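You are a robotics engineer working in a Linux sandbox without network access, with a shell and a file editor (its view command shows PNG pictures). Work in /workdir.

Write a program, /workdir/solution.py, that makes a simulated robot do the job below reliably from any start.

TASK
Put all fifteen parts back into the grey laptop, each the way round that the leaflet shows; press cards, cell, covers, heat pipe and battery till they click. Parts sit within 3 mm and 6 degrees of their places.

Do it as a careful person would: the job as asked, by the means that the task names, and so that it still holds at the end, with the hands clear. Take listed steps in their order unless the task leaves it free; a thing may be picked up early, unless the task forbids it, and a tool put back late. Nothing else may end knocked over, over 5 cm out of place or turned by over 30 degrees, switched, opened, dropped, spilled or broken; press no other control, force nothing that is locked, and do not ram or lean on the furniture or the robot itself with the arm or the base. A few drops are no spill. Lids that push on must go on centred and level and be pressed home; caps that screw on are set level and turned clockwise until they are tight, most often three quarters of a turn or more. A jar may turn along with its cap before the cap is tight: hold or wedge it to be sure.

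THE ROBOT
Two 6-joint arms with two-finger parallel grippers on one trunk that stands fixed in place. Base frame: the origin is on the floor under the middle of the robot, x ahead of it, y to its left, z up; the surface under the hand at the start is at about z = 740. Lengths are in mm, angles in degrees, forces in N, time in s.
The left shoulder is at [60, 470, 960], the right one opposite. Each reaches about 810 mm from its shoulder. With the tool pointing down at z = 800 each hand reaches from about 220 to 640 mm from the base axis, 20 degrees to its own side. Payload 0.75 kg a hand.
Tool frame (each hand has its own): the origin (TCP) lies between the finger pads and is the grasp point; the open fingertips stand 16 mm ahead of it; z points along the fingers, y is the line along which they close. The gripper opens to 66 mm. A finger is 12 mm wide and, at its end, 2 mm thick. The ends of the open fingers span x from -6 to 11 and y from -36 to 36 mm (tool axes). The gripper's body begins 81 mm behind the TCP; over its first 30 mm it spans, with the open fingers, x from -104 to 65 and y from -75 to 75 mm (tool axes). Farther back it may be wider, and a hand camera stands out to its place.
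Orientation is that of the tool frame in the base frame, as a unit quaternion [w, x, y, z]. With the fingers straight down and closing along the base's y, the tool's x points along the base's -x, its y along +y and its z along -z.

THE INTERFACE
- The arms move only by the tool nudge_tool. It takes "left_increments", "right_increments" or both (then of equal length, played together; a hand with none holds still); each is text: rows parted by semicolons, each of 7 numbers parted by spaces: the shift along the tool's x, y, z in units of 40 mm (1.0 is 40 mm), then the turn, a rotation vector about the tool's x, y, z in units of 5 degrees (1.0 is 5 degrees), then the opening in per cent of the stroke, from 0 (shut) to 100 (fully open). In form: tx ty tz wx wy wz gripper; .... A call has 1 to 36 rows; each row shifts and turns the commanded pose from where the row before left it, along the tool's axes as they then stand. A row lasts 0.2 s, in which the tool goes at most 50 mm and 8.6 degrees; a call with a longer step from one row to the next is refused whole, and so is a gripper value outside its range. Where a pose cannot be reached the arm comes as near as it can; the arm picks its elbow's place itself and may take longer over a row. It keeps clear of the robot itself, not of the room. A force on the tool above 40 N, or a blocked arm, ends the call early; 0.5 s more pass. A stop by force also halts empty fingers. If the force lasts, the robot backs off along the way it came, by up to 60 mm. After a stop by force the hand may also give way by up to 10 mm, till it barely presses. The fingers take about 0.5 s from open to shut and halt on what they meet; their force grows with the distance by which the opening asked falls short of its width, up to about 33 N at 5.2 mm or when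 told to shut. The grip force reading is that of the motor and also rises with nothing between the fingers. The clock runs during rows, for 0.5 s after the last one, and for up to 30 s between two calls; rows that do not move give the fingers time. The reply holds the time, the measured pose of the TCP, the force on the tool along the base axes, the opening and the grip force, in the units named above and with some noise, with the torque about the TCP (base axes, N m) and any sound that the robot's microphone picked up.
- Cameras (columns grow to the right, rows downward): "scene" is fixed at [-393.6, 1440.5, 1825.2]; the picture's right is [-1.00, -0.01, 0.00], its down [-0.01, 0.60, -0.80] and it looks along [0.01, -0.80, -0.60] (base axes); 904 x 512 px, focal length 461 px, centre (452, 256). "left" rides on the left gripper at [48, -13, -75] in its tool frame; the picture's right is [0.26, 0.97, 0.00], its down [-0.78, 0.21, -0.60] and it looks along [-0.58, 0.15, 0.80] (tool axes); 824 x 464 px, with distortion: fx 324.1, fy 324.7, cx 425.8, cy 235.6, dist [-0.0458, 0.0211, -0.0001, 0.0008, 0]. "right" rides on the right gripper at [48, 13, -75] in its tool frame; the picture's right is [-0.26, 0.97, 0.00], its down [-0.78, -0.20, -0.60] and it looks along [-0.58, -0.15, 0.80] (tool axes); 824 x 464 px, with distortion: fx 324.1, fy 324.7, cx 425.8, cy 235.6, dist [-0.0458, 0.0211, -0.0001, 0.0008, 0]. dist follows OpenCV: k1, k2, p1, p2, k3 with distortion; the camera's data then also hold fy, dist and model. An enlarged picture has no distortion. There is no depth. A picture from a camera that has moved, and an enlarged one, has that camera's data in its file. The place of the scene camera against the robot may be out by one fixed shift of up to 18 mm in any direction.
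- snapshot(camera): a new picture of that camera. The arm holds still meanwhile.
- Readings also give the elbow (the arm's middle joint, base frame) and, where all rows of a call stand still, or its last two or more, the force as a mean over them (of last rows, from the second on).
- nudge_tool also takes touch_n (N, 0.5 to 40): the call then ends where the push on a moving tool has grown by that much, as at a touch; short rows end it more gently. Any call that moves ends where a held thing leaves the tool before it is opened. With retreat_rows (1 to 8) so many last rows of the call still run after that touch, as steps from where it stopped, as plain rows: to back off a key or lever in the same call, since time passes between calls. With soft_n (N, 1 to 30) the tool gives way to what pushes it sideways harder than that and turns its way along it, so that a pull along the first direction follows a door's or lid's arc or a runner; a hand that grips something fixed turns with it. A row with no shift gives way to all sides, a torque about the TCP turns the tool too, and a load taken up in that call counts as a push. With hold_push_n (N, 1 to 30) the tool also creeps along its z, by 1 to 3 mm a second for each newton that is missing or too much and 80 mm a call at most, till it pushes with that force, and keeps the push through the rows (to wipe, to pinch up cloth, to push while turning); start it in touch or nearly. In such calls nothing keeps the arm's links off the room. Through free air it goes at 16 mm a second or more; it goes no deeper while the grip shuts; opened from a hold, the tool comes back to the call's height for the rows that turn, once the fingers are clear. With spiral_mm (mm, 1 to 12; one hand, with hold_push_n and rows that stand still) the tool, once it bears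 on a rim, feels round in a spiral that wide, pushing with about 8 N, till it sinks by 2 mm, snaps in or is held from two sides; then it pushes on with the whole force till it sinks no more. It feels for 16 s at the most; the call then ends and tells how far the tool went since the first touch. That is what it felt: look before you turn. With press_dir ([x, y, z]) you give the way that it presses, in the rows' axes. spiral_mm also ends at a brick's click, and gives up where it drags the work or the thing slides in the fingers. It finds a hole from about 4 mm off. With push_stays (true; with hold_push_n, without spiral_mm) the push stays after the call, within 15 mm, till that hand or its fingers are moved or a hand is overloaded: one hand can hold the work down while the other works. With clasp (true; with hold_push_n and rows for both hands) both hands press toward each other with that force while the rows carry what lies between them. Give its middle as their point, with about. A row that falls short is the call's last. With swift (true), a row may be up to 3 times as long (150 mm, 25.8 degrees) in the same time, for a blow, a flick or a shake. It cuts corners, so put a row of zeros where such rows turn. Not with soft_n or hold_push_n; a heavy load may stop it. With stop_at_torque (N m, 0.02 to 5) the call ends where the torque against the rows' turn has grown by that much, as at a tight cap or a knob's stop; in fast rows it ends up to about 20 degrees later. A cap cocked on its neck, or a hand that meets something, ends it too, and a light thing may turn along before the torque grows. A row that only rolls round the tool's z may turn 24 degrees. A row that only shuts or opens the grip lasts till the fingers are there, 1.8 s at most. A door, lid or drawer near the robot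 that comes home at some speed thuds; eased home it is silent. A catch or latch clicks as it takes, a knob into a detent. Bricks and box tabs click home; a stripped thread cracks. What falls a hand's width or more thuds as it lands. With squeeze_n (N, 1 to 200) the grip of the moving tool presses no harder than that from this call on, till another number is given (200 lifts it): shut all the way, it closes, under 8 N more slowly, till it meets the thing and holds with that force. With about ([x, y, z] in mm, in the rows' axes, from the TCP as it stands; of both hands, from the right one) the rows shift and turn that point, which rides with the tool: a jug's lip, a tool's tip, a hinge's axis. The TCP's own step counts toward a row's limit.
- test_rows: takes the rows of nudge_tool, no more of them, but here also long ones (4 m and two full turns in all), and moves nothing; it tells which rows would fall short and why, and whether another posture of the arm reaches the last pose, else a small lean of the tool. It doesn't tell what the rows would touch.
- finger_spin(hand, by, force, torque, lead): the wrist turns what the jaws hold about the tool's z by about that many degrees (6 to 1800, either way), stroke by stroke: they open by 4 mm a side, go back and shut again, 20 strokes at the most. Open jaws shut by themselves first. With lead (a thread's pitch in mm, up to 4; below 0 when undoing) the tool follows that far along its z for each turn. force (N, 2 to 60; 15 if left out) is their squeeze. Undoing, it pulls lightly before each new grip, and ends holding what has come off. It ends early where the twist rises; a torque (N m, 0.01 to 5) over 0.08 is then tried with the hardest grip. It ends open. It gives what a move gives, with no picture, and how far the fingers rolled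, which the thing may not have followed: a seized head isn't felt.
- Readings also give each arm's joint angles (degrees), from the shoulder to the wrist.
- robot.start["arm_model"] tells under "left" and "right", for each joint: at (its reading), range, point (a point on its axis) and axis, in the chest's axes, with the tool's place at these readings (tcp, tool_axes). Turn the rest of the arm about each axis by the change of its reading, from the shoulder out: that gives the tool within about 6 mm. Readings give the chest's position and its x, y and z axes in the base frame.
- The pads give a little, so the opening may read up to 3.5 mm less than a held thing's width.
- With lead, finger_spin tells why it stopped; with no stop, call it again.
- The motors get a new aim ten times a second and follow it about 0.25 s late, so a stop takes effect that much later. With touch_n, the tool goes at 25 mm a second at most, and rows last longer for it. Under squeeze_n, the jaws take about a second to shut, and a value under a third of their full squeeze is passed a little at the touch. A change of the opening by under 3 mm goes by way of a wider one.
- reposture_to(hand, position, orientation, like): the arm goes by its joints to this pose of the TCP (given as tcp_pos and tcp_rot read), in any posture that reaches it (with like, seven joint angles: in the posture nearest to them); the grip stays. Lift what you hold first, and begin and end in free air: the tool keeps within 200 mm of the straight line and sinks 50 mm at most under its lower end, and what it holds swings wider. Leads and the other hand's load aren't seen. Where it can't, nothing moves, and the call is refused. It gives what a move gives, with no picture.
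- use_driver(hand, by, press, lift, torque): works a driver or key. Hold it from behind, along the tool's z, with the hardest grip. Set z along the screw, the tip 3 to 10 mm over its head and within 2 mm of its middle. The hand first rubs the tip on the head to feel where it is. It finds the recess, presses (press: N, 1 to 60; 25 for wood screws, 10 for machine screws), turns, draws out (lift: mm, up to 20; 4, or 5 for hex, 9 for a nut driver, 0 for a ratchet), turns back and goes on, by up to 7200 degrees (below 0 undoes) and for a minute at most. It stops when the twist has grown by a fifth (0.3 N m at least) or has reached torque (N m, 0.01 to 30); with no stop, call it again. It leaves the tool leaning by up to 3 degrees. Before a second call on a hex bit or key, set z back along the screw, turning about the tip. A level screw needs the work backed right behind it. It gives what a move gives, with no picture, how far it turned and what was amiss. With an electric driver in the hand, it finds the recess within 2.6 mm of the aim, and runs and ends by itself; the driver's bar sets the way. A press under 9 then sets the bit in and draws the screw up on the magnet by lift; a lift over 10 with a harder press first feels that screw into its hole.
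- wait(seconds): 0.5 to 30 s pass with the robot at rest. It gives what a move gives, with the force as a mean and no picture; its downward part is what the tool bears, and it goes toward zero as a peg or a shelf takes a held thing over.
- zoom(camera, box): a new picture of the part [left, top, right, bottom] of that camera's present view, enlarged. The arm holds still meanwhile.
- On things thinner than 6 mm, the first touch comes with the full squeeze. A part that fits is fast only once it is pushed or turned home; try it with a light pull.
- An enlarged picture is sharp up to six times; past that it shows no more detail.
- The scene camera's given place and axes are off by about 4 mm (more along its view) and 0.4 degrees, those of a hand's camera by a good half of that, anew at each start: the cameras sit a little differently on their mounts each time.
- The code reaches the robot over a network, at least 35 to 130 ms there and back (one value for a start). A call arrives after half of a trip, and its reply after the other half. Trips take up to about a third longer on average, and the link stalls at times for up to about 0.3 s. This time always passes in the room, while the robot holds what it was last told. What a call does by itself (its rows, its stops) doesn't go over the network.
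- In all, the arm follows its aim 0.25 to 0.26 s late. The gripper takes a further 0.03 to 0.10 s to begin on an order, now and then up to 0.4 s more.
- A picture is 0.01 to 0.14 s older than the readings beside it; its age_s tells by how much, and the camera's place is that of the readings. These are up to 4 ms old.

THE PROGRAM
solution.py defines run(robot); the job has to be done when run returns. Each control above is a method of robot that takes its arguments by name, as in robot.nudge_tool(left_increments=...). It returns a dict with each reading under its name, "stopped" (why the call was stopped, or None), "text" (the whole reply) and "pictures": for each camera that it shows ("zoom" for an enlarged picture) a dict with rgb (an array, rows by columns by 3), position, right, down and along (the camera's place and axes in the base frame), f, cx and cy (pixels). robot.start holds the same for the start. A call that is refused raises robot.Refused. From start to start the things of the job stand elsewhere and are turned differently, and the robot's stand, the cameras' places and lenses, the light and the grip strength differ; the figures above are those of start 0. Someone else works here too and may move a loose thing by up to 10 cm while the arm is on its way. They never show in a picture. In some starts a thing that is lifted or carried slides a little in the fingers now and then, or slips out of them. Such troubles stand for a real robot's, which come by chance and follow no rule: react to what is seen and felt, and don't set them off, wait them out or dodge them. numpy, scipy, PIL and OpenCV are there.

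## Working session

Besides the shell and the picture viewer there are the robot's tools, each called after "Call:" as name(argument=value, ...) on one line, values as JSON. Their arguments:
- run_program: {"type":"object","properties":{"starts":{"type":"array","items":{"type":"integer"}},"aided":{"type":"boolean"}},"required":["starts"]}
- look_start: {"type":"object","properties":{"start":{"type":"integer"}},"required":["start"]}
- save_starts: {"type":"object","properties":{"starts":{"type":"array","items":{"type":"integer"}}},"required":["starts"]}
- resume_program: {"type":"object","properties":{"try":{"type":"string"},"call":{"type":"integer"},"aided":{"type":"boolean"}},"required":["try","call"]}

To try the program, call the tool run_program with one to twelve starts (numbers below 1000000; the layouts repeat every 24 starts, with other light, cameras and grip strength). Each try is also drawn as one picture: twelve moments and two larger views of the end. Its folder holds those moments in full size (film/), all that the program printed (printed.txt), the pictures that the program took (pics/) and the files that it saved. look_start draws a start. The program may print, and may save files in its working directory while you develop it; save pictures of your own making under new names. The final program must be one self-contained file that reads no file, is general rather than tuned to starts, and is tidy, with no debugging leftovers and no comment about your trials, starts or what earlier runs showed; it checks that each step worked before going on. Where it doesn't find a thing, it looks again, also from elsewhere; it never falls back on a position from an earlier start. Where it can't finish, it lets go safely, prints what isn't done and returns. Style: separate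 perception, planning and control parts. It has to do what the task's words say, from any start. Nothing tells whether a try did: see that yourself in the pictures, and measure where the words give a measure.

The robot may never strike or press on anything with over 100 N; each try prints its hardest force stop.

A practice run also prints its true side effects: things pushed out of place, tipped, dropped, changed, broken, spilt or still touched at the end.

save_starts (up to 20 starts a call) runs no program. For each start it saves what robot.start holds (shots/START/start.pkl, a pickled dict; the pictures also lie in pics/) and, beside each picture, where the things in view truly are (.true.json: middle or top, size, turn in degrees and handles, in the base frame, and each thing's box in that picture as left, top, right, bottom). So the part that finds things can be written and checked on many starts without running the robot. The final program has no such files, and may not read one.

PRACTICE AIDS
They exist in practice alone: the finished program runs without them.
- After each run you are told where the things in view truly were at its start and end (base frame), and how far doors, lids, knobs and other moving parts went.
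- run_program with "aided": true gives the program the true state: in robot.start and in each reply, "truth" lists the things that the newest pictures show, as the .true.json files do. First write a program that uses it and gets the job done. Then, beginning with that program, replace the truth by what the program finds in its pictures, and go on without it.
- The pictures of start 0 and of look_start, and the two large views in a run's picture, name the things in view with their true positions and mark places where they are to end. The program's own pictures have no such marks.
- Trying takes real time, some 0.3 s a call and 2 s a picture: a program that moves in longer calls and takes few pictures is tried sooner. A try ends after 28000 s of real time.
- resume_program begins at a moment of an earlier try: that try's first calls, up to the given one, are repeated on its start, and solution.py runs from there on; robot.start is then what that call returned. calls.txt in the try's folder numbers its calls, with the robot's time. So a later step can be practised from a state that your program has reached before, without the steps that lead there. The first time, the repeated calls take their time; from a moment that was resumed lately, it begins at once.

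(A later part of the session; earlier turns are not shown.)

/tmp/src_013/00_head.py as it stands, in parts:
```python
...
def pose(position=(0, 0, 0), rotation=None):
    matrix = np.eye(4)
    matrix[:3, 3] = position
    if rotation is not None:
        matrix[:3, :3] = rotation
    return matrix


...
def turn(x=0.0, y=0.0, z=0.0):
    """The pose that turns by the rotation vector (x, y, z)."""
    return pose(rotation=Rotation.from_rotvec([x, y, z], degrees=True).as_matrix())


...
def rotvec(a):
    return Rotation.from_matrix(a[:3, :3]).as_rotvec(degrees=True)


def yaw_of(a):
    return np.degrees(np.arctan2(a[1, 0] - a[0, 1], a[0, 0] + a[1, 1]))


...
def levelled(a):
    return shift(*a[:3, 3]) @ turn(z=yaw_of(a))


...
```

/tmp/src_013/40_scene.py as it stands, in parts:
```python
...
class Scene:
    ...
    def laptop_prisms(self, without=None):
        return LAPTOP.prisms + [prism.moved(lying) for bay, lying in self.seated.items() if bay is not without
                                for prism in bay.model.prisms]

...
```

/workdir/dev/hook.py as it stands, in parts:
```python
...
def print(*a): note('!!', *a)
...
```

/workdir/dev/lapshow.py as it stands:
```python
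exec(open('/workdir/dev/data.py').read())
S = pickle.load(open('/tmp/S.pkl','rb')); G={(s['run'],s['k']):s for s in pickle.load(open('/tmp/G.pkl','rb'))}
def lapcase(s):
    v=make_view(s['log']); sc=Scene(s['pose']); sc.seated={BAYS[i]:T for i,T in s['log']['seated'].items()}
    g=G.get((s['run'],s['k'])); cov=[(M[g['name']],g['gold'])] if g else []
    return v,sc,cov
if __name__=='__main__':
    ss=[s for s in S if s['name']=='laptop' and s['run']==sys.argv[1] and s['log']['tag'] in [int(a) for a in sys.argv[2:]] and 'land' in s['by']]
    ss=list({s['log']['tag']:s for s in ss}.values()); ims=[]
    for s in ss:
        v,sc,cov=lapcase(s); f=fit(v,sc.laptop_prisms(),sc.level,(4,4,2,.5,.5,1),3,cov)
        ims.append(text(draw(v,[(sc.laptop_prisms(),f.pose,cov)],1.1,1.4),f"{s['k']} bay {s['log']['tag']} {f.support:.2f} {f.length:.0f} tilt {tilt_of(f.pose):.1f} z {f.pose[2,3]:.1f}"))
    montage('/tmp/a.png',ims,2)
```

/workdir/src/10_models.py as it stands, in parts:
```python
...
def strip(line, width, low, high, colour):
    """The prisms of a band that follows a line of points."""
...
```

View /tmp/a.png

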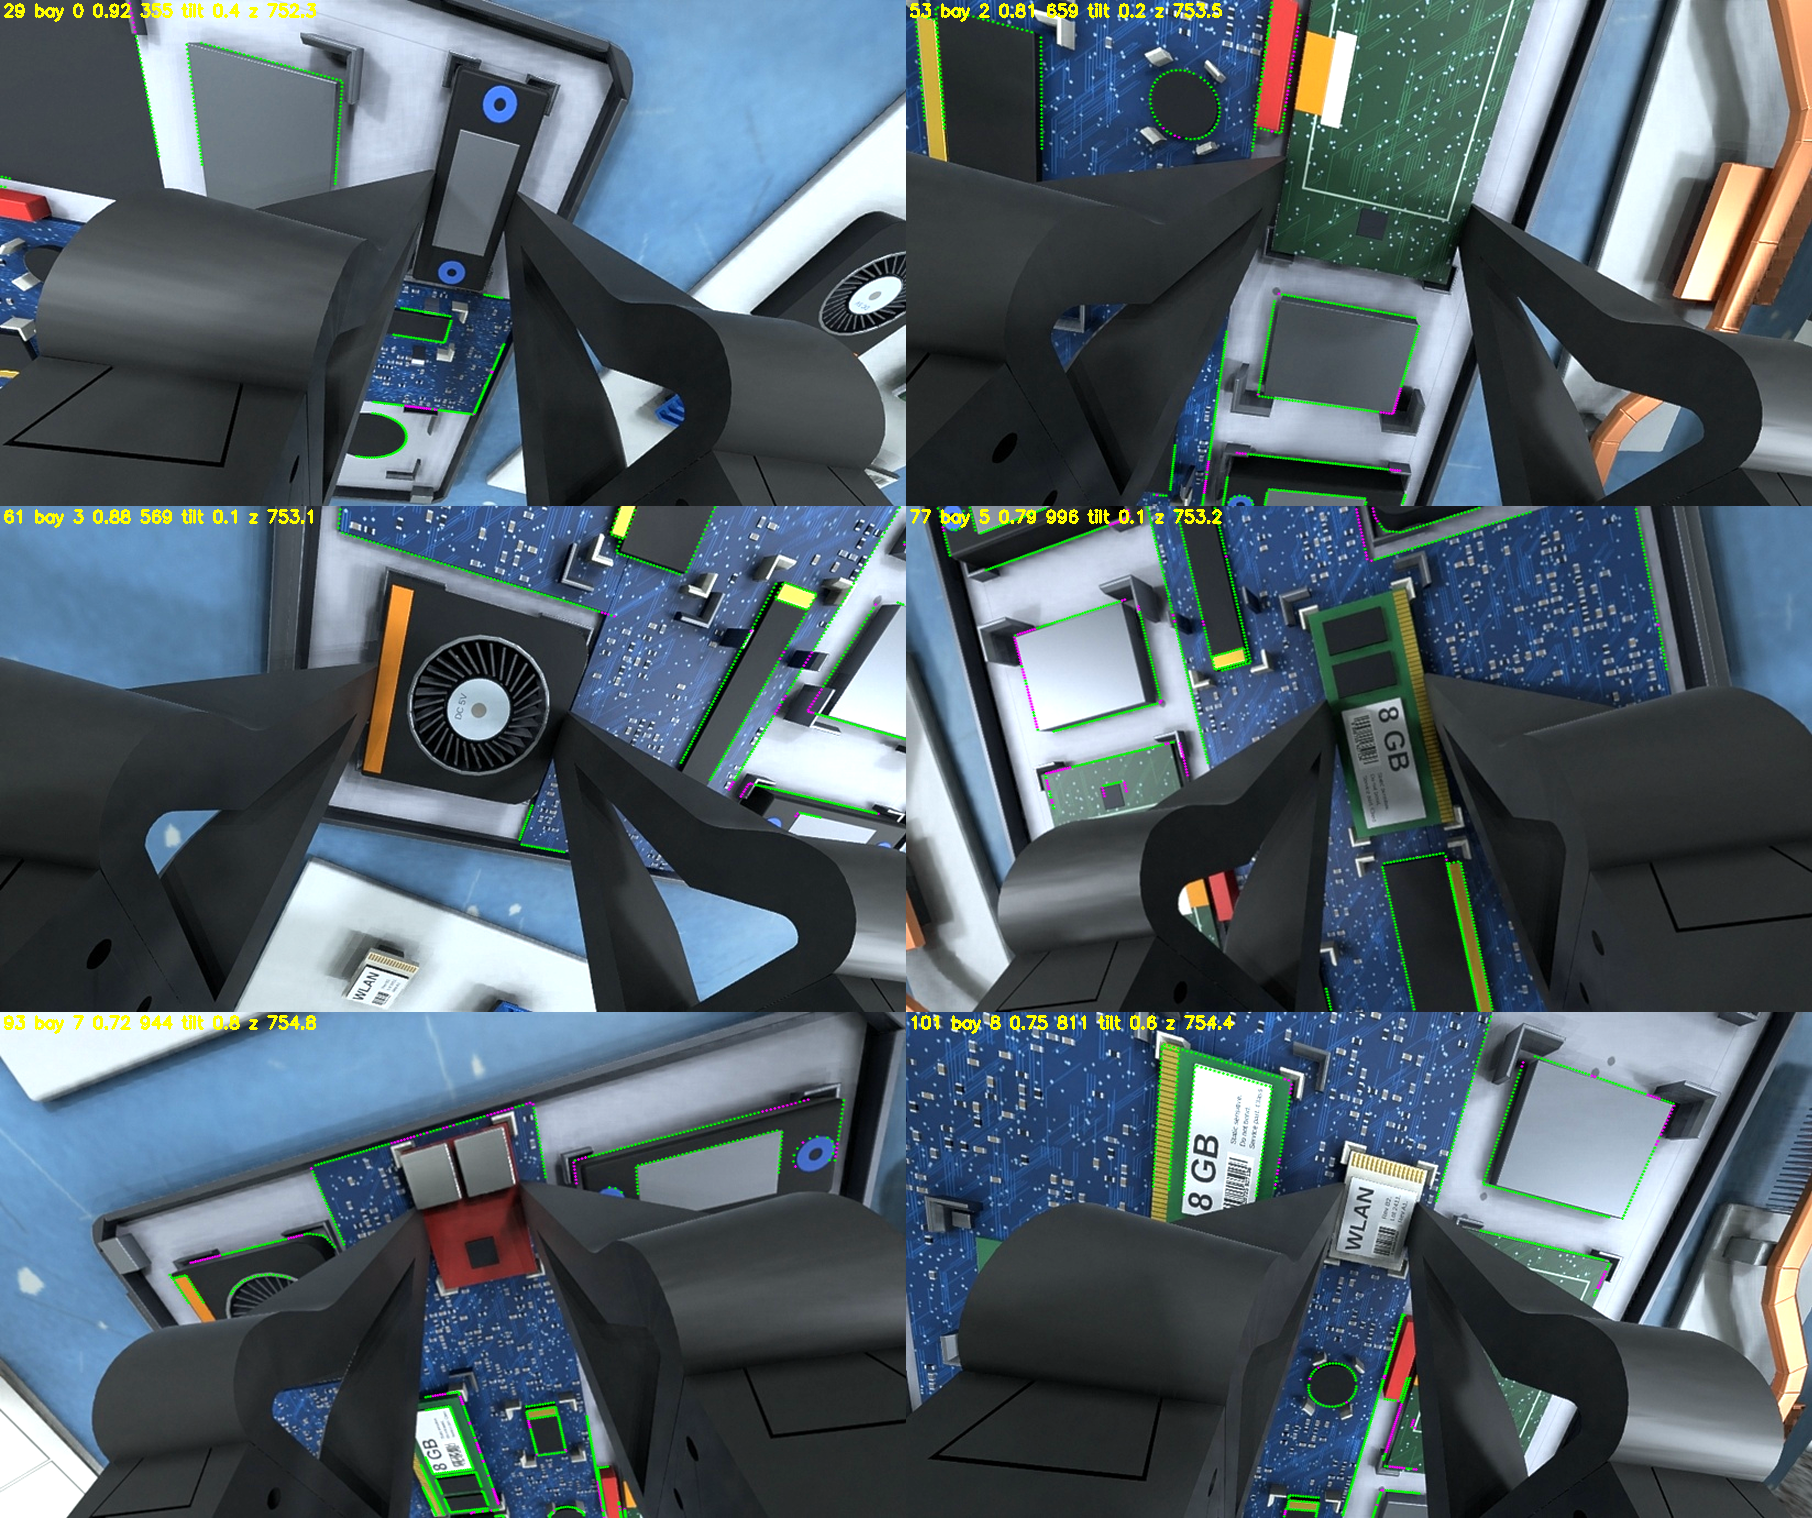

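```bash
cd /workdir && cat > /tmp/lies.py <<'E'
exec(open('/workdir/dev/lapshow.py').read().replace("__main__","x"))
ss=[s for s in S if s['name']=='laptop' and 'inspect' in s['by']]
ss=list({(s['log']['tag'],s['run']):s for s in ss}.values())
for s in sorted(ss,key=lambda s:s['log']['tag']):
    v,sc,cov=lapcase(s); bay=BAYS[s['log']['tag']]
    f=fit(v,sc.laptop_prisms(),sc.level,(4,4,2,.5,.5,1),3,cov); f0=fit(v,LAPTOP.prisms,sc.level,(4,4,2,.5,.5,1),3,cov+[(b.model,sc.laptop@T) for b,T in sc.seated.items()])
    p=fit(v,bay.model.prisms,cov[0][1],(3,3,3,5,5,3),1.5); p0=fit(v,bay.model.prisms,levelled(cov[0][1]),(3,3,3,.5,.5,3),1.5)
    e=inv(f.pose@bay.seat)@p.pose; e0=inv(f0.pose@bay.seat)@p0.pose
    print(s['log']['tag'],f"{bay.model.name[:8]:8} {s['run'][9:]:2} {v.arm.side[0]} sup {f.support:.2f} {f0.support:.2f} {p.support:.2f} z {f.pose[2,3]:.1f} {f0.pose[2,3]:.1f}",e[:3,3].round(1),np.r_[rotvec(e@turn(z=-round(yaw_of(e)/180)*180))].round(1),e0[:3,3].round(1))
E
python /tmp/lies.py
```

```text
0 speaker  0  l sup 0.85 0.85 0.95 z 753.2 753.2 [-0.1 -0.6  0. ] [-0.6  0.1  0.2] [-0.1 -0.6 -0.1]
0 speaker  1  l sup 0.92 0.92 0.97 z 750.7 750.7 [-1.4 -0.6  1.5] [0.4 0.3 0.2] [-1.4 -0.7  1.4]
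0 speaker  11 l sup 0.95 0.95 0.98 z 752.5 752.5 [-0.4 -0.7 -0.2] [-0.9 -0.3 -0. ] [-0.4 -0.6 -0.3]
0 speaker  20 l sup 0.92 0.92 0.95 z 752.2 752.2 [ 0.3 -0.4 -0.1] [-1.2 -0.2 -0.2] [ 0.3 -0.3 -0.3]
1 speaker  0  r sup 0.86 0.86 0.97 z 752.5 752.5 [-0.4 -0.7  1.2] [-0.1  0.5 -0.3] [-0.3 -0.8  1. ]
1 speaker  1  r sup 0.85 0.85 0.97 z 752.1 752.1 [0.3 0.1 1.5] [ 0.2 -1.7 -0.1] [0.1 0.  1.5]
1 speaker  11 r sup 0.90 0.90 0.97 z 753.9 753.9 [-0.1 -0.7  0. ] [-0.7  0.7  0.1] [-0.  -0.7 -0.1]
1 speaker  20 r sup 0.87 0.87 0.98 z 751.2 751.2 [ 0.6 -0.3  1.3] [ 1.1 -0.6  0. ] [ 0.6 -0.4  1.2]
2 touchpad 0  l sup 0.85 0.91 0.89 z 752.5 752.2 [ 0.2 -0.3  0.3] [1.  0.6 0.2] [ 0.  -0.4  0.6]
2 touchpad 1  l sup 0.88 0.90 0.95 z 753.5 753.2 [ 0.2 -0.2  0.1] [0.7 1.2 0.3] [-0.1 -0.3  0.4]
2 touchpad 11 l sup 0.89 0.92 0.90 z 753.3 753.3 [ 0.5 -0.   0.5] [ 0.5  0.7 -0.1] [ 0.5 -0.   0.5]
2 touchpad 20 l sup 0.85 0.92 0.92 z 753.2 753.1 [-0.  -0.4  0.5] [1.2 0.6 0. ] [-0.2 -0.4  0.4]
3 fan      0  l sup 0.72 0.83 0.91 z 751.9 751.7 [-0.3  1.5  0.1] [-0.4 -0.3  0. ] [-0.4  2.   0.4]
3 fan      1  l sup 0.80 0.86 0.93 z 751.4 751.5 [-0.2  2.2  0.8] [-0.1 -0.5 -0.1] [-0.1  2.2  0.7]
3 fan      11 l sup 0.82 0.90 0.91 z 753.3 753.0 [0.7 1.7 0.5] [-0.1  1.   0. ] [0.7 1.6 0.7]
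4 fan      0  r sup 0.63 0.79 0.95 z 754.2 752.6 [-0.1  0.6  0.9] [ 0.5 -0.9  0.1] [-0.1  2.   0.7]
4 fan      11 r sup 0.71 0.76 0.95 z 753.4 753.6 [-0.5  1.4  0.8] [-0.5 -0.6 -0.3] [-0.5  1.6  0.7]
5 memory m 0  r sup 0.79 0.88 0.97 z 751.9 751.9 [-0.1  0.1  1.7] [-0.6 -0.3  0.4] [-0.1  0.1  1.7]
5 memory m 1  r sup 0.83 0.88 0.98 z 753.1 753.1 [0.4 0.1 1.8] [-0.6 -0.4  0.9] [0.4 0.1 1.8]
5 memory m 11 r sup 0.78 0.85 0.98 z 753.5 753.5 [ 0.1 -0.2  0.4] [-1.  -0.1 -0.1] [ 0.1 -0.1  0.5]
5 memory m 20 r sup 0.79 0.89 0.97 z 752.9 752.9 [-0.  -0.3  0.4] [-0.9 -0.2  0.5] [ 0.1 -0.2  0.4]
6 memory m 0  r sup 0.68 0.78 0.98 z 752.5 752.0 [ 0.4 -0.6  0.1] [-1.1  0.  -0.1] [ 0.5 -0.5  0.3]
6 memory m 1  r sup 0.73 0.82 0.98 z 753.7 753.1 [ 0.  -0.2  0.1] [-1.3  0.1 -0.2] [ 0.  -0.1  0.4]
6 memory m 11 r sup 0.74 0.80 0.98 z 754.0 753.5 [ 0.1 -0.   1.5] [-0.9  0.1  0.1] [0.1 0.1 1.8]
6 memory m 20 r sup 0.75 0.87 0.98 z 753.0 752.5 [-0.1  0.1  1.4] [-0.6  0.1  0.7] [0.1 0.2 1.6]
7 port boa 0  r sup 0.63 0.74 0.92 z 749.9 750.2 [-1.1  0.6  3.8] [0.6 0.4 0.1] [-1.   0.7  3.8]
7 port boa 1  r sup 0.78 0.80 0.90 z 751.9 752.5 [0.3 0.4 1.2] [-0.   0.8  0.8] [-0.  -0.1  0.7]
7 port boa 11 r sup 0.64 0.81 0.84 z 754.0 754.0 [ 0.3 -0.2  1.5] [-0.4 -0.4  0. ] [ 0.3 -0.2  1.4]
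7 port boa 20 r sup 0.80 0.82 0.94 z 751.5 751.4 [-0.1  0.1  1.4] [-0.2  1.1 -0.1] [ 0.1 -0.1  0.8]
8 wireless 0  l sup 0.64 0.73 0.95 z 751.9 751.8 [0.4 0.1 1.9] [-0.2 -1.1 -0.5] [0.3 0.1 1.9]
8 wireless 1  l sup 0.69 0.78 1.00 z 754.1 753.8 [-0.1  0.2  1. ] [-0.7 -1.2  0.9] [-0.2  0.1  1.2]
8 wireless 11 l sup 0.67 0.78 0.99 z 753.4 753.4 [ 0.6 -0.   0.8] [-0.4 -0.1  0.3] [0.2 0.2 1.4]
8 wireless 20 l sup 0.61 0.73 1.00 z 753.2 752.9 [ 0.6 -0.1  1. ] [-0.4 -0.4 -0. ] [0.3 0.1 1.9]
9 clock ce 0  l sup 0.66 0.73 0.32 z 752.9 752.4 [-0.1 -2.8  0. ] [ 0.7 -1.1  0.1] [-0.1 -2.8  0.2]
10 drive ca 0  l sup 0.74 0.84 0.81 z 751.9 752.0 [-0.4 -0.   0.7] [0.3 0.3 0.1] [-0.5 -0.1  0.5]
10 drive ca 1  l sup 0.61 0.93 0.82 z 752.8 752.5 [0.2 0.1 0.3] [ 1.3 -0.3  0.2] [ 0.2 -0.   0.3]
10 drive ca 11 l sup 0.67 0.82 0.88 z 753.6 753.4 [-0.2  0.2 -0.2] [ 0.7 -0.6 -0.4] [-0.3  0.  -0. ]
10 drive ca 20 l sup 0.67 0.76 0.89 z 753.3 752.3 [-0.2  0.2  1.7] [0.5 0.3 0.2] [-0.3  0.1  1.5]
11 shield   0  l sup 0.71 0.78 1.00 z 752.1 751.7 [ 0.3 -0.2  0.9] [0.3 0.  0.3] [ 0.2 -0.   1.1]
11 shield   1  r sup 0.70 0.81 1.00 z 753.5 753.1 [ 0.  -0.2  0.8] [ 0.4  0.  -0.1] [0.1 0.1 0.9]
11 shield   11 r sup 0.70 0.76 1.00 z 754.0 753.4 [-0.1 -0.3  0.8] [ 0.4 -0.   0. ] [ 0. -0.  1.]
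11 shield   20 r sup 0.71 0.87 1.00 z 753.0 752.5 [-0.2 -0.3  0.8] [ 0.7 -0.1 -0.2] [ 0. -0.  1.]
12 heat spr 0  l sup 0.68 0.87 0.96 z 753.4 752.9 [ 0.9 -0.4  1.4] [-6.3 -0.2  0. ] [ 0.6 -0.2  1.5]
12 heat spr 1  l sup 0.69 0.91 0.95 z 752.1 752.5 [ 0.5 -0.1  3.3] [-1.9 -0.1 -0.2] [ 0.5 -0.2  3. ]
12 heat spr 11 l sup 0.81 0.91 0.97 z 753.7 753.0 [ 0.7 -0.4  1.9] [-6.4  0.1 -0.3] [ 0.7 -0.2  1.4]
12 heat spr 20 l sup 0.78 0.80 0.97 z 752.1 751.5 [ 0.9 -0.6  3. ] [-1.9 -1.2 -0.3] [ 0.7 -0.6  2.9]
13 heat pip 20 l sup 0.65 0.82 0.96 z 752.4 751.7 [-0.1 -0.5 -0.1] [-2.9  1.1  1. ] [ 0.3 -0.3 -0.4]
14 battery  0  l sup 0.81 0.92 0.83 z 751.8 752.5 [ 0.1 -0.1 -0.2] [-0.   0.1  0.3] [ 0.  -0.  -1.6]
14 battery  1  l sup 0.72 0.94 0.92 z 753.0 753.7 [ 0.4 -0.2  0.5] [-0.3  0.1  0.1] [ 0.1 -0.  -0.8]
14 battery  11 l sup 0.83 0.94 0.85 z 753.7 753.9 [-0.1 -0.1 -0.7] [0.  0.2 0.1] [ 0.1 -0.  -1.1]
14 battery  20 l sup 0.72 0.94 0.85 z 753.6 752.7 [ 0.  -0.1 -0.8] [0.1 0.2 0.1] [ 0.6 -0.3 -0.1]
```

```bash
cd /workdir && for s in 0 1 11 20; do echo "--- $s"; python - $s <<'E'
import sys,re
out=''
for l in open(f'/workdir/runs/013_start{sys.argv[1]}/printed.txt'):
    if '== bay' in l: out+='\n'+l.split('== bay')[1].split('state')[0]+': '
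    elif 'heard' in l: out+='<'+l.split('heard')[1].split('stopped')[0].strip()+'> '
    elif 'lean' in l: out+='L'+l.split('lean')[1].split()[0]+' '
    elif 'landed' in l: out+='landed '
    elif 'land at' in l: out+='land '
    elif 'LIES' in l: out+='LIES '
    elif 'held gap' in l: out+='held '
    elif 'creep' in l: out+='c '
    elif '!!' in l: out+='!! '
print(out)
E
done
```

```text
--- 0

 0 speaker : c c held land c c c landed LIES 
 1 speaker : c c held land c landed LIES 
 2 touchpad : c c held land c landed LIES 
 3 fan : c c held land c c landed LIES c c held land c c landed LIES 
 4 fan : c c held land c landed LIES 
 5 memory module : c c held land c landed L5 <snap> L10 <pop> L0 LIES 
 6 memory module : c c held land c landed <snap> L5 <pop> L0 LIES 
 7 port board : c c held land c landed L5 L10 L0 LIES c <snap> LIES 
 8 wireless card : c c held land c landed <snap> L5 L0 LIES 
 9 clock cell : c c held land c c c c landed L5 L10 L0 LIES c L6 L12 L18 <None> !! c c held !! !! !! !! c <snap> c !! c c !! c c !! c c !! c c !! c c !! 
 10 drive card : c c held !! c c held land c c c c landed L5 L10 L0 LIES c <snap> LIES 
 11 shield : c c held land c landed L5 L10 L0 LIES c L6 L12 L18 <None> !! c c held land c c <snap> landed LIES 
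 12 heat spreader : c c held land c c c landed L5 L10 L0 LIES c <snap> L6 L0 LIES 
 13 heat pipe : !! !! !! !! !! !! !! !! 
 14 battery : c c held land c <snap> <pop> c c c <snap> landed LIES !! 
--- 1

 0 speaker : c c held land c c c landed LIES 
 1 speaker : c c held land c c c landed LIES 
 2 touchpad : c c held land c c landed LIES 
 3 fan : c c held land c c c landed LIES 
 4 fan : 
 5 memory module : c c held land c landed L5 <snap> L10 <pop> L0 LIES 
 6 memory module : c c held land c landed <snap> L5 L0 LIES 
 7 port board : c c held land c landed L5 L10 L0 LIES c <snap> LIES 
 8 wireless card : c c held land c landed <snap> LIES c c <None> !! !! !! !! c c held land c landed LIES c <snap> LIES 
 9 clock cell : c c !! c c !! c c !! c c <None> !! c c !! c c !! c c !! 
 10 drive card : c c held !! c c held !! c c held land c c landed L5 L10 L0 LIES c c held land c c c c landed <snap> L5 <pop> L0 LIES 
 11 shield : c c held land c landed L5 L10 L0 LIES c c held land c landed <snap> L5 L0 LIES 
 12 heat spreader : c c held land c <snap> c landed LIES 
 13 heat pipe : !! !! !! !! !! !! !! !! 
 14 battery : c c held land c c landed L5 <snap> L10 L0 LIES !! 
--- 11

 0 speaker : c c held land c landed LIES 
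 1 speaker : c c held land c landed LIES 
 2 touchpad : c c held land c landed LIES c c held land c landed LIES 
 3 fan : c c held land c landed LIES 
 4 fan : c c held land c landed LIES 
 5 memory module : c c held land <snap> <pop> c <snap> landed LIES 
 6 memory module : c c held land c landed L5 L10 <snap> L0 <pop> LIES 
 7 port board : c c held land c <snap> landed LIES 
 8 wireless card : c c held land c <snap> landed LIES 
 9 clock cell : c c !! c c !! c c !! c c !! <None> !! c c !! c c !! 
 10 drive card : c c held !! c c held land c landed L5 L10 L0 LIES c L6 L12 <snap> L18 L0 LIES 
 11 shield : c c held land c landed <snap> L5 L0 LIES 
 12 heat spreader : c c held land c landed L5 L10 L0 LIES c <snap> L6 L0 LIES 
 13 heat pipe : !! !! !! !! !! !! !! !! 
 14 battery : c c held land c landed <snap> L5 L0 LIES !! 
--- 20

 0 speaker : c c held land c landed LIES 
 1 speaker : c c held land c c landed LIES 
 2 touchpad : c c held land c landed LIES 
 3 fan : 
 4 fan : 
 5 memory module : c c held land c landed <snap> L5 L0 LIES 
 6 memory module : c c held land c landed L5 <snap> L10 <pop> L0 LIES 
 7 port board : c c held land c landed L5 L10 L0 LIES c <snap> LIES 
 8 wireless card : c c held land c landed L5 <snap> L10 L0 LIES 
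 9 clock cell : <None> !! c c !! c c !! c c !! c c !! c c !! c c !! c <None> !! 
 10 drive card : c c held land !! land !! !! land c landed L5 L10 L0 LIES c L6 L12 L18 L24 L0 LIES c c held land c landed <snap> L5 <pop> L0 LIES 
 11 shield : c c held land c <snap> landed LIES 
 12 heat spreader : c c held land c <snap> c landed LIES 
 13 heat pipe : !! c c held land c landed L5 L10 L0 LIES c <snap> L6 L0 LIES 
 14 battery : c c held land c c landed L5 L10 L0 LIES c L6 L12 L18 L24 L0 LIES c c held land c landed <snap> L5 L0 LIES !! 
```

```bash
cd /workdir && awk '/== bay 11/,/== done 11/' runs/013_start0/printed.txt | cut -c1-170 | sed -n 10,50p; awk '/== bay 14/,/== done 14/' runs/013_start20/printed.txt | cut -c1-170| sed -n 10,45p;  awk '/== bay 10/,/== done 10/' runs/013_start20/printed.txt | cut -c1-170 | sed -n 22,50p; grep -n -i "snap\|pop" runs/013_start0/calls.txt | head -5; sed -n 1,5p runs/013_start0/calls.txt | cut -c1-300
```

```text
 867.9 #587     sight 176 1.00 619 [ 0.19 -0.76 -0.06] [ 0.6  -0.08 -0.04] at [461.7  32.8 768. ] tilt 1.6
 867.9 #587     laptop 176 0.71 879 [-0.69 -1.68  0.14] [-0.01 -0.42  0.  ] z 752.0
 867.9 #587   land at [ 0.  28.7  0. ] 0
 870.1 #589     sight 177 1.00 619 [-0.32 -0.36 -0.04] [ 0.31  0.16 -0.08] at [465.6  34.3 757. ] tilt 0.5
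 870.1 #589     laptop 177 0.74 737 [-0.01 -0.06  0.11] [ 0.02 -0.62  0.  ] z 752.1
 872.2 #590     creep 1 [-0.2  2.5  2.9  0.  -0.1 -0.3] -> [ 0.6  0.   1.8 -0.5 -0.5  0.1] 0.7
 873.5 #592     sight 178 1.00 619 [ 0.18 -0.01 -0.13] [-0.19  0.16  0.02] at [463.   34.8 755.5] tilt 0.4
 873.5 #592     laptop 178 0.75 758 [-0.04 -0.07  0.17] [ 0.04 -0.72 -0.  ] z 752.3
 873.5 #592   landed [-0.63  0.93  2.81] [ 0.44 -0.7  -0.08]
 875.9 #593     lean 5 [-5.85 27.53  7.13] [20.7, 23.0, 4.8]
 877.1 #594     lean 10 [-5.29 27.09  6.89] [12.4, 17.3, 8.5]
 878.1 #595     lean 0 [-5.39 26.96  8.11] [-15.5, -16.0, 1.2]
 881.2 #598     sight 179 1.00 673 [-1.    0.53  2.92] [ 0.49 -1.51  0.47] at [463.1  35.  755.2] tilt 0.9
 881.2 #598     laptop 179 0.66 1165 [-0.37  0.27 -0.18] [ 0.15 -0.32 -0.  ] z 752.1
 881.2 #598   LIES shield [0.23 0.63 3.05] [ 0.6  -1.11  0.45]
 885.4 #600     creep 0 [ 0.1 -0.6 -1.  -0.2 -0.1 -0.4] -> [ 0.1 -0.6 -1.  -0.2 -0.1 -0.4] 0.8
 887.8 #602     lean 6 [-1.86 29.28 11.79] [4.4, 5.2, 7.8]
 889.2 #603     lean 12 [ 0.21 29.03 11.65] [-12.4, -9.7, 13.5]
 890.5 #604     lean 18 [ 2.12 28.3  10.99] [6.5, 11.6, 17.8]
 891.6 #605     heard None stopped stopped in row 3 (right hand): the force on the tool passed its limit at 40 N (the readings are from after the stop); the commanded pos
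 891.6 #605 !! shield: stopped in row 3 (right hand): the force on the tool passed its limit at 40 N (the readings are from after the stop); the commanded pose is now the
 898.1 #610   discover [180] 1 [('shield', 463, 36, -90)]
 898.1 #610 PICK shield [463.  36. 755.] left cost 0.0 pitch 14 spin 0 width 40 at [2. 0. 4.]
 908.2 #613     sight 181 1.00 683 [-0.64  1.26 -0.26] [-0.68 -0.08  0.13] at [462.6  37.  754.9] tilt 0.9
 909.6 #615     sight 182 1.00 682 [0.07 0.29 0.04] [-0.02  0.06  0.02] at [462.6  37.3 755. ] tilt 0.9
 911.0 #616     creep 1 [ 1.   1.2 -0.1  0.1 -0.3  0.4] -> [-0.8 -1.   2.9 -0.5  0.1 -0.2] 1.5
 912.3 #618     sight 183 1.00 679 [-0.02 -0.1  -0.11] [ 0.01  0.06 -0.01] at [462.6  37.2 754.9] tilt 1.0
 913.7 #619     creep 1 [ 1.4  2.1 -2.1  0.8  0.3  0.1] -> [-0.5 -0.3 -0.9  0.1  0.6  0.1] 1.8
 916.7 #622     sight 184 0.99 610 [-0.1  -0.32  0.83] [0.07 0.36 0.23] at [459.8  39.7 772.9] tilt 1.7
 916.7 #622   held gap 39.1 tip in part [[-3.6, 0.1, 3.0], [6.1, 0.0, 5.5]] turn [-0.4 -0.4 -0.4]
 918.6 #624     sight 185 0.99 612 [-1.1  -0.3  -0.36] [-0.11  0.08 -0.1 ] at [462.6  33.8 779.3] tilt 0.7
 918.6 #624     laptop 185 0.72 1432 [-0.29  2.67 -0.32] [-0.13 -0.12 -0.  ] z 751.8
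 918.6 #624   land at [ 0.  28.7  0. ] 0
 921.0 #626     sight 186 1.00 610 [ 0.29 -0.22 -0.04] [ 0.19 -0.02  0.07] at [463.5  35.7 759.7] tilt 0.4
 921.0 #626     laptop 186 0.66 1210 [-0.05  0.16  0.06] [-0.12 -0.31 -0.  ] z 751.9
 927.6 #631     creep 5 [ 2.2  1.  -0.  -0.4 -0.   0.2] -> [-0.3  0.8 -1.1 -1.1 -0.2  0.3] 0.9
 928.9 #633     sight 187 1.00 611 [-0.32  0.2  -0.19] [-0.14 -0.73 -0.08] at [463.6  36.7 754.2] tilt 0.5
 928.9 #633     laptop 187 0.65 1159 [ 0.06  0.18 -0.33] [-0.18 -0.3   0.  ] z 751.5
 936.7 #639     creep 5 [-0.5  1.6 -4.   0.1 -0.   0.2] -> [-0.1 -0.2 -0.1  0.   0.5 -0.2] 0.4
 938.0 #640     heard snap stopped None
 938.0 #641     sight 188 1.00 611 [-0.3   0.12  0.51] [0.04 0.34 0.03] at [463.   37.4 752.5] tilt 0.4
1327.5 #830   held gap 55.6 tip in part [[4.1, -0.0, 3.0], [-5.8, -0.1, 4.1]] turn [-0.3  0.7  0.1]
1331.4 #832     sight 285 0.87 517 [-0.01  2.02  0.68] [ 0.61 -0.26 -0.06] at [371.1  40.9 769.2] tilt 1.7
1331.4 #832     laptop 285 0.85 1328 [-1.38  1.3   1.64] [0.12 0.18 0.  ] z 753.6
1331.4 #832   land at [  0.  -70.    2.6] 0
1333.0 #834     sight 286 0.94 517 [-0.03 -0.15  0.08] [-0.52  0.16 -0.21] at [373.2  29.6 764. ] tilt 0.4
1333.0 #834     laptop 286 0.90 1183 [ 0.05 -0.01  0.28] [0.16 0.16 0.  ] z 753.9
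1338.2 #839     creep 5 [-0.3 -0.5 -0.6  0.1 -0.6  0.5] -> [-0.   0.9 -0.5 -0.3 -0.3  0. ] 0.8
1339.3 #841     sight 287 0.96 517 [ 0.04 -0.13 -0.16] [-0.05 -0.85  0.01] at [371.6  29.2 759.5] tilt 0.6
1339.3 #841     laptop 287 0.89 1187 [ 0.35 -0.09 -0.64] [-0.01  0.06  0.  ] z 753.3
1345.6 #847     creep 5 [-0.2  3.1 -8.4  1.4  0.5 -0.2] -> [ 1.1  0.4  0.6 -0.6  0.5  0.3] 1.3
1346.8 #849     sight 288 0.93 517 [-0.09 -0.46 -0.25] [ 0.05 -1.1   0.08] at [371.9  29.7 758.9] tilt 1.3
1346.8 #849     laptop 288 0.89 1187 [ 0.13 -0.04  0.18] [0.  0.1 0. ] z 753.5
1346.8 #849   landed [ 1.4  -0.38  2.81] [ 0.94 -1.03 -0.27]
1348.3 #850     lean 5 [  3.02 -70.42   7.85] [6.3, -7.8, 5.6]
1349.5 #851     lean 10 [  3.27 -70.39   7.47] [-9.6, 19.5, 10.3]
1350.4 #852     lean 0 [  3.14 -70.28   7.98] [-11.7, 22.2, 2.4]
1353.4 #855     sight 289 0.85 564 [-0.04 -2.23  1.99] [-0.03 -0.91 -0.06] at [372.1  29.9 758. ] tilt 0.8
1353.4 #855     laptop 289 0.77 1758 [ 0.32  0.5  -0.21] [ 0.77 -0.03  0.  ] z 753.2
1353.4 #855   LIES battery [ 2.64 -0.32  3.13] [-0.8  -0.78 -0.13]
1358.0 #858     creep 1 [ 2.2 -0.1  3.6  0.  -0.5 -0.3] -> [ 0.1 -1.4 -0.2 -0.8 -0.1 -0.2] 1.4
1360.3 #860     lean 6 [  1.51 -69.18  15.72] [-4.9, 8.3, 14.5]
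1361.5 #861     lean 12 [  1.67 -69.29  15.52] [-9.5, 18.4, 17.2]
1362.6 #862     lean 18 [  1.96 -69.19  15.35] [-0.1, 2.5, 24.5]
1363.8 #863     lean 24 [  2.08 -69.26  15.06] [-12.6, 22.5, 27.3]
1364.8 #864     lean 0 [  1.82 -69.06  15.4 ] [-12.2, 16.5, 8.2]
1367.7 #867     sight 290 0.81 567 [-0.47 -3.51  1.26] [-1.08 -1.2  -0.04] at [372.   29.1 756.2] tilt 1.3
1367.7 #867     laptop 290 0.73 1685 [ 0.06  0.15 -0.47] [ 0.93 -0.1  -0.  ] z 752.8
1367.7 #867   LIES battery [ 3.73 -0.52  1.94] [-1.25 -1.13  0.02]
1367.7 #867 PICK battery [372.  29. 756.] left cost 0.0 pitch 14 spin 0 width 56 at [2. 0. 4.]
1375.5 #869     sight 291 0.77 521 [ 0.58 -0.68  0.29] [ 1.18  1.58 -0.55] at [372.6  28.4 756.1] tilt 0.5
1375.5 #869     sight 291 0.66 595 [ 0.62 -0.91  0.34] [-1.09 -1.73 -0.58] at [372.7  28.1 756.2] tilt 0.6
1377.1 #871     sight 292 0.86 465 [-0.45 -0.57  0.66] [ 0.9  -0.32  0.06] at [372.2  27.8 756.8] tilt 0.8
1379.2 #873     creep 2 [-0.5 -1.2  3.8 -0.5 -1.1  0.1] -> [-1.  -0.3  3.5 -0.3 -0.7  0.4] 1.4
1380.3 #875     sight 293 0.87 447 [ 0.12 -0.02  0.2 ] [ 0.08 -0.14  0.04] at [372.3  27.8 757. ] tilt 0.9
1382.4 #877     creep 2 [-2.3 -0.2 -0.2 -0.1 -0.3 -0.1] -> [ 0.4 -1.1  0.3 -0.4 -0.6 -0.1] 1.3
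1385.3 #880     sight 294 0.81 411 [0.51 0.19 1.86] [-0.54 -0.72  0.22] at [374.3  27.1 781.2] tilt 1.5
 997.5 #612   land at [-104.7   -15.7     1.95] 0
 999.4 #614     sight 224 0.79 234 [ 0.16  0.16 -0.34] [0.11 0.49 0.25] at [428.3 135.7 759.9] tilt 0.9
 999.4 #614     laptop 224 0.52 456 [0. 0. 0.] [ 0.18  0.24 -0.  ] z 751.4
 999.4 #614 !! drive card: the laptop is not where it should be
1024.4 #621     sight 226 0.78 238 [ 0.14  0.08 -0.14] [ 0.29 -0.09  0.06] at [429.  138.4 778.1] tilt 0.3
1024.4 #621     laptop 226 0.49 521 [0. 0. 0.] [-0.36  0.28  0.  ] z 751.9
1024.4 #621 !! drive card: the laptop is not where it should be
1049.4 #628     sight 228 0.78 238 [0.09 0.09 0.08] [ 0.46 -0.17 -0.16] at [426.3 139.5 775.7] tilt 0.4
1049.4 #628     laptop 228 0.65 440 [-2.29 -4.04  0.01] [ 0.17  0.18 -0.  ] z 751.8
1049.4 #628   land at [-104.7   -15.7     1.95] 0
1051.5 #630     sight 229 0.86 229 [-0.1   0.08 -0.35] [2.44 0.7  0.25] at [424.7 136.5 758.2] tilt 2.8
1051.5 #630     laptop 229 0.61 395 [-0.52 -0.11  0.33] [0.39 0.24 0.  ] z 752.1
1056.9 #635     creep 5 [ 1.1 -1.9  1.5 -0.9  1.8  0.2] -> [ 1.2 -1.1  1.1 -0.7  2.1  0.1] 1.3
1058.1 #637     sight 230 0.85 231 [ 0.28 -0.28 -0.37] [-0.04  0.09 -0.12] at [425.1 136.4 754.9] tilt 2.7
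1058.1 #637     laptop 230 0.61 372 [-0.8  0.1  2.2] [ 0.21 -0.7   0.  ] z 754.3
1058.1 #637   landed [-0.35  1.22  0.16] [ 2.35  1.69 -0.08]
1059.9 #638     lean 5 [-109.05  -16.44    1.79] [-7.0, 2.7, 6.3]
1061.1 #639     lean 10 [-109.5   -16.4     0.88] [8.3, -9.8, 12.8]
1062.1 #640     lean 0 [-109.55  -16.53    1.21] [-10.0, 7.2, 4.1]
1064.8 #643     sight 231 0.87 320 [ 0.79  2.39 -0.77] [ 0.7  -0.72  0.31] at [425.8 138.2 754.2] tilt 1.7
1064.8 #643     laptop 231 0.72 671 [ 1.44  0.31 -2.71] [ 0.47  0.28 -0.  ] z 751.6
1064.8 #643   LIES drive card [-2.21  0.    0.21] [ 0.43 -1.7  -0.03]
1071.3 #648     creep 3 [ 0.7 -0.7  4.3 -0.4 -0.8 -0.2] -> [-0.9 -0.7 -0.5 -1.1 -0.9  0.8] 1.2
1073.7 #650     lean 6 [-104.74  -14.73    8.48] [-5.3, 4.2, 11.0]
1074.8 #651     lean 12 [-104.99  -14.99    7.82] [-0.1, -2.6, 17.5]
1076.0 #652     lean 18 [-105.54  -15.22    7.51] [9.4, -10.7, 21.0]
1077.2 #653     lean 24 [-106.3   -15.33    7.17] [10.5, -13.5, 27.5]
1078.1 #654     lean 0 [-106.4   -14.93    8.26] [-8.7, 9.5, 7.9]
1081.2 #657     sight 232 0.83 321 [-0.83  3.88 -0.37] [ 0.03 -0.67  0.1 ] at [425.  139.8 753.6] tilt 0.6
1 3.6 s nudge_tool
2 5.5 s nudge_tool
3 5.6 s zoom
4 9.3 s nudge_tool
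5 9.4 s zoom
```

```bash
cd /workdir && cat > dev/lands.py <<'E'
import sys,re,glob
rows=[]
for f in sorted(glob.glob(f'/workdir/runs/{sys.argv[1]}_*/printed.txt')):
    cur=None
    for l in open(f):
        if '== bay' in l: bay=l.split('== bay')[1].split('state')[0]
        elif 'landed' in l: cur=[int(bay.split()[0]),f"{bay[:12]:12} {f.split('start')[1].split('/')[0]:>4} "+re.sub(r'\s+',' ',l.split('landed')[1].strip()).ljust(44)]; rows.append(cur)
        elif 'LIES' in l and cur: cur[1]+=' -> '+re.sub(r'\s+',' ',l[l.index('['):].strip())
        elif 'heard' in l and cur: cur[1]+=' <'+l.split('heard')[1].split('stopped')[0].strip()+'>'
        elif 'PICK' in l: cur=None
for r in sorted(rows,key=lambda r:r[0]): print(r[1])
E
python dev/lands.py 013
```

```text
 0 speaker      0 [-0.1 1.43 3.65] [ 2.4 -2.07 -0.31]          -> [ 0.06 -0.47 -0.2 ] [-0.59 -0.43 -0.09]
 0 speaker      1 [ 0.77 -0.27 0.08] [ 0.74 -0.52 -0.06]       -> [-1.24 -0.66 1.57] [ 0.79 -0.28 0.17]
 0 speaker     11 [-0.79 -0.57 1.32] [ 0.62 1.81 -0.3 ]        -> [-0.56 -0.49 -0.39] [-0.8 0.42 -0.11]
 0 speaker     20 [ 0.44 -0.28 0.63] [-0.23 0.01 -0.15]        -> [ 0.15 -0.08 -0.96] [-0.06 0.69 -0.3 ]
 1 speaker      0 [-0.91 1.22 0.66] [ 0.9 0.41 -0.61]          -> [0.35 0.87 0.49] [ 0.47 -0.17 -0.33]
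 1 speaker      1 [0.9 0.31 1.64] [-0.04 -1.24 0.21]           -> [ 0.02 -0.09 0.89] [-0.01 -0.66 -0.13]
 1 speaker     11 [-0.14 -0.81 0.61] [-1.14 -0.53 0.14]        -> [-0.07 -0.53 -0.71] [-0.18 0.39 0.06]
 1 speaker     20 [-0.79 1.54 1.82] [ 1.99 0.76 -0.43]         -> [ 0.06 -0.45 0.12] [0.6 0.4 0.02]
 2 touchpad     0 [ 0.21 -1.64 -1.27] [ 0.17 -0.1 -0.02]       -> [-0.02 -0.4 -3.49] [0.34 0.34 0.17]
 2 touchpad     1 [ 1.3 -0.87 2.54] [1.14 0.82 0.03]           -> [ 0.05 -0.31 0.19] [0.56 0.67 0.24]
 2 touchpad    11 [0.25 0.44 1.43] [ 0.37 0.14 -0.12]          -> [1.59 0.42 0.44] [ 0.86 1.29 -0.06]
 2 touchpad    11 [-0.23 -0.33 2.82] [ 0.26 0.13 -0.37]        -> [ 0.4 0.03 -0.03] [ 1.09 0.59 -0.1 ]
 2 touchpad    20 [0.45 1.34 1.41] [-0.15 0.39 0.02]           -> [-0.24 -0.27 -0.37] [0.86 0.46 0.12]
 3 fan          0 [-1.32 -1.12 0.83] [ 1.15 -1.11 0.19]        -> [-0.23 -1.07 -1.08] [-2.32 1.89 -0. ]
 3 fan          0 [1.27 0.31 2.25] [ 0.26 -0.54 -0.14]         -> [-0.28 1.39 -0.06] [-0.57 -0.4 0.02]
 3 fan          1 [1.94 1.12 4.11] [-0.51 -2.35 -0.09]         -> [-0.18 2.22 0.66] [-0.21 -0.61 -0.15]
 3 fan         11 [-0.3 1.08 2.14] [-0.93 -0.13 0.25]          -> [0.64 1.65 0.51] [-0.2 0.53 -0.01]
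 4 fan          0 [1.47 0.84 4.58] [ 0.38 1.24 -0.2 ]          -> [-0. 0.41 0.34] [-1.2 -1.69 -0.18]
 4 fan         11 [-0.43 0.26 2.5 ] [-0.46 0.21 0.07]          -> [-0.42 1.26 0.72] [-0.79 -0.47 -0.43]
 5 memory mo    0 [0.6 0.42 1.6 ] [-0.64 -0.08 -0. ]           <snap> <pop> -> [-0.07 0.24 2.11] [-0.25 -0.66 0.39]
 5 memory mo    1 [0.78 1.1 1.82] [-0.89 0.77 -0.29]           <snap> <pop> -> [0.45 0.17 2.17] [-0.38 -0.78 0.94]
 5 memory mo   11 [ 0.15 -1. 0.88] [-0.27 -0.62 0.06]          -> [ 0.11 -0.06 0.9 ] [-0.45 -0.46 -0.13]
 5 memory mo   20 [-0.42 0.3 2.33] [-0.3 -0.18 0.5 ]           <snap> -> [-0.08 -0.22 0.69] [-0.15 -0.69 0.54]
 6 memory mo    0 [ 0.37 -0.78 1.81] [ 0.18 1.24 -0.17]        <snap> <pop> -> [ 0.36 -0.53 0.55] [-0.8 -0.1 -0.1]
 6 memory mo    1 [0.48 0.32 0.63] [ 0.38 -0.17 -0.21]         <snap> -> [-0.08 -0.06 0.55] [-0.7 -0.03 -0.23]
 6 memory mo   11 [-0.84 -0.2 1.66] [-0.34 -0.4 0.17]          <snap> <pop> -> [ 0.02 -0. 1.92] [-0.51 -0.01 0.1 ]
 6 memory mo   20 [-0.48 0.37 2.31] [ 0.06 -0.04 0.35]         <snap> <pop> -> [-0.11 0.18 1.79] [-0.25 -0.21 0.67]
 7 port boar    0 [1.33 0.24 0.31] [-0.14 1.36 -0.22]          -> [-0.74 -1.65 -0.09] [ 0.4 0.9 -0.31] <snap> -> [-0.68 -0.15 -0.24] [ -1.21 -10.25 0.32]
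 7 port boar    1 [ 0.94 0.05 -0.33] [-0.15 -0.51 -0.24]       -> [ 0.56 0.22 -0.2 ] [ 2.47 -8.14 1.61] <snap> -> [0.08 0.17 1.16] [-0.56 -9.07 1.55]
 7 port boar   11 [-0.89 -0.41 0.98] [-1.12 -0.65 0.05]        -> [-0.22 -0.08 0.42] [ 0.29 -0.86 0.03]
 7 port boar   20 [-0.23 -0.5 0.62] [-0.24 0.04 0.25]          -> [-0.21 0.05 0.32] [-1.71 -8.55 0.18] <snap> -> [-0.34 0.01 0.37] [-0.14 -0.01 -0.08]
 8 wireless     0 [1.19 0.47 2.8 ] [-1.15 -0.02 -0.52]         <snap> -> [0.27 0.1 1.88] [ 0.31 -0.64 -0.44]
 8 wireless     1 [ 1.15 -0.39 3.39] [-0.42 0.24 -0.04]        <snap> -> [0.26 0.47 2.49] [-0.96 -6.79 -0.82]
 8 wireless     1 [ 0.64 -0.4 1.38] [-0.8 0.25 -0.01]          -> [-0.2 0.07 3.25] [ 0.67 -10.49 1.16] <snap> -> [-0.05 0.18 1.41] [ -1.04 -10.61 1.07]
 8 wireless    11 [ 0.03 -0.25 0.46] [-0.86 -0.9 0.12]         -> [ 0.58 -0. 1.21] [-0.15 -4.71 0.61]
 8 wireless    20 [-0.23 1.17 2.12] [-1.18 0.15 -0.37]         <snap> -> [ 0.41 -0.03 1.19] [ 0.88 -0.66 -0.08]
 9 clock cel    0 [-1.74 -0.65 -3.51] [ 0.5 1.16 -0.09]        -> [-0.17 -0.93 -0.58] [ 0.08 -0.14 0.05] <None>
 10 drive ca    0 [1.6 1.11 4.59] [ 1.54 -0.62 -0.09]          -> [ 0.28 -0.36 -0.72] [-2.94 -4.09 -0.09] <snap> -> [ 0.04 -0.07 -0.07] [-5.51 -1.49 0.04]
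 10 drive ca    1 [1.14 0.42 5.93] [ 0.87 -1.99 -0.4 ]         -> [-2.39 -3.86 1.61] [-0.05 0.08 -1.07]
 10 drive ca    1 [ 1.55 -1.43 -0.62] [ 1.8 -0.19 0.42]        <snap> <pop> -> [ 1.19 -0.17 -3.44] [ 5.81 -4.32 0.71]
 10 drive ca   11 [-1.38 -0.4 -0.31] [ 1.43 0.03 -0.6 ]        -> [-1.11 0.9 -3.53] [-0.35 0.31 -0.9 ] <snap> -> [ 0.22 0.38 -0.82] [-0.03 -0.73 -0.78]
 10 drive ca   20 [-0.35 1.22 0.16] [ 2.35 1.69 -0.08]         -> [-2.21 0. 0.21] [ 0.43 -1.7 -0.03] -> [-4.27 -0.56 -0.52] [ 0.16 -0.78 -0.03]
 10 drive ca   20 [-0.94 0.23 0.14] [-0.13 -0.31 -0.08]        <snap> <pop> -> [0.37 0.24 0.93] [-1.15 -0.77 -0.02]
 11 shield      0 [-0.63 0.93 2.81] [ 0.44 -0.7 -0.08]         -> [0.23 0.63 3.05] [ 0.6 -1.11 0.45] <None>
 11 shield      0 [ 0.49 -1.6 0.52] [ 0.36 -0.03 0.21]         -> [ 0.23 -0.11 1. ] [ 0.1 -0.03 0.28]
 11 shield      1 [ 0.21 -1.03 4.57] [-0.02 0.43 -0.13]        -> [4.74 1.96 4.84] [-0.9 0.37 -0.12]
 11 shield      1 [-0.39 -0.43 1.39] [-0.15 -0.57 -0.08]       <snap> -> [-0.1 0.19 0.75] [-0.28 -0.04 -0.06]
 11 shield     11 [-0.12 1.3 1.68] [ 0.48 -0.38 -0.16]         <snap> -> [0.12 0.32 0.85] [-0.16 0. 0. ]
 11 shield     20 [0.82 0.11 0.8 ] [-0.29 0.03 -0.24]          -> [0.11 0.24 0.72] [-0.45 0.08 -0.16]
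 12 heat spr    0 [ 1.43 -1.08 3.22] [ 2.42 -1.04 -0.58]       -> [ 0.77 -0.02 3.29] [ 0.33 -0.21 0.06] <snap> -> [ 0.75 -0. 3.2 ] [-1.9 0.39 -0.09]
 12 heat spr    1 [1.54 1.16 3.47] [ 1.22 -1.6 -0.52]          -> [ 0.55 -0.11 3.55] [-0.47 0.09 -0.26]
 12 heat spr   11 [0.3 0.86 3.33] [ 0.37 -0.76 0.33]           -> [ 0.8 -0.3 3.6] [-0.68 0.32 -0.22] <snap> -> [ 0.7 -0.13 2.88] [-2.65 0.45 -0.3 ]
 12 heat spr   20 [0.56 2.19 3.23] [ 1.14 -1.79 -0.01]         -> [ 0.73 -0.54 3.67] [-0.36 -0.33 -0.29]
 13 heat pip   20 [-0.46 0.17 1.4 ] [-1.71 1.04 0.16]          -> [ 0.04 -0.25 1.96] [-0.7 0.47 0.45] <snap> -> [ 0.13 -0.34 -0.76] [-2.53 0.26 0.2 ]
 14 battery     0 [ 0.92 -1.65 0.07] [-0.19 0.27 -0.28]        -> [ 0.47 -0.03 -1.2 ] [ 0.35 0.86 -0.02]
 14 battery     1 [1.27 0.12 5.21] [-1.1 -0.75 0.08]           <snap> -> [ 1.02 -0.26 -0.28] [ 0.11 1.07 -0.22]
 14 battery    11 [ 0.15 -0.56 0. ] [ 0.23 0.33 -0.08]         <snap> -> [ 0.41 -0.12 -1.16] [ 0.38 0.99 -0.25]
 14 battery    20 [ 1.4 -0.38 2.81] [ 0.94 -1.03 -0.27]        -> [ 2.64 -0.32 3.13] [-0.8 -0.78 -0.13] -> [ 3.73 -0.52 1.94] [-1.25 -1.13 0.02]
 14 battery    20 [0.54 0.52 1.35] [-0.84 0.35 -0.39]          <snap> -> [ 0.41 -0.13 -1.44] [ 0.58 0.93 -0.21]
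```

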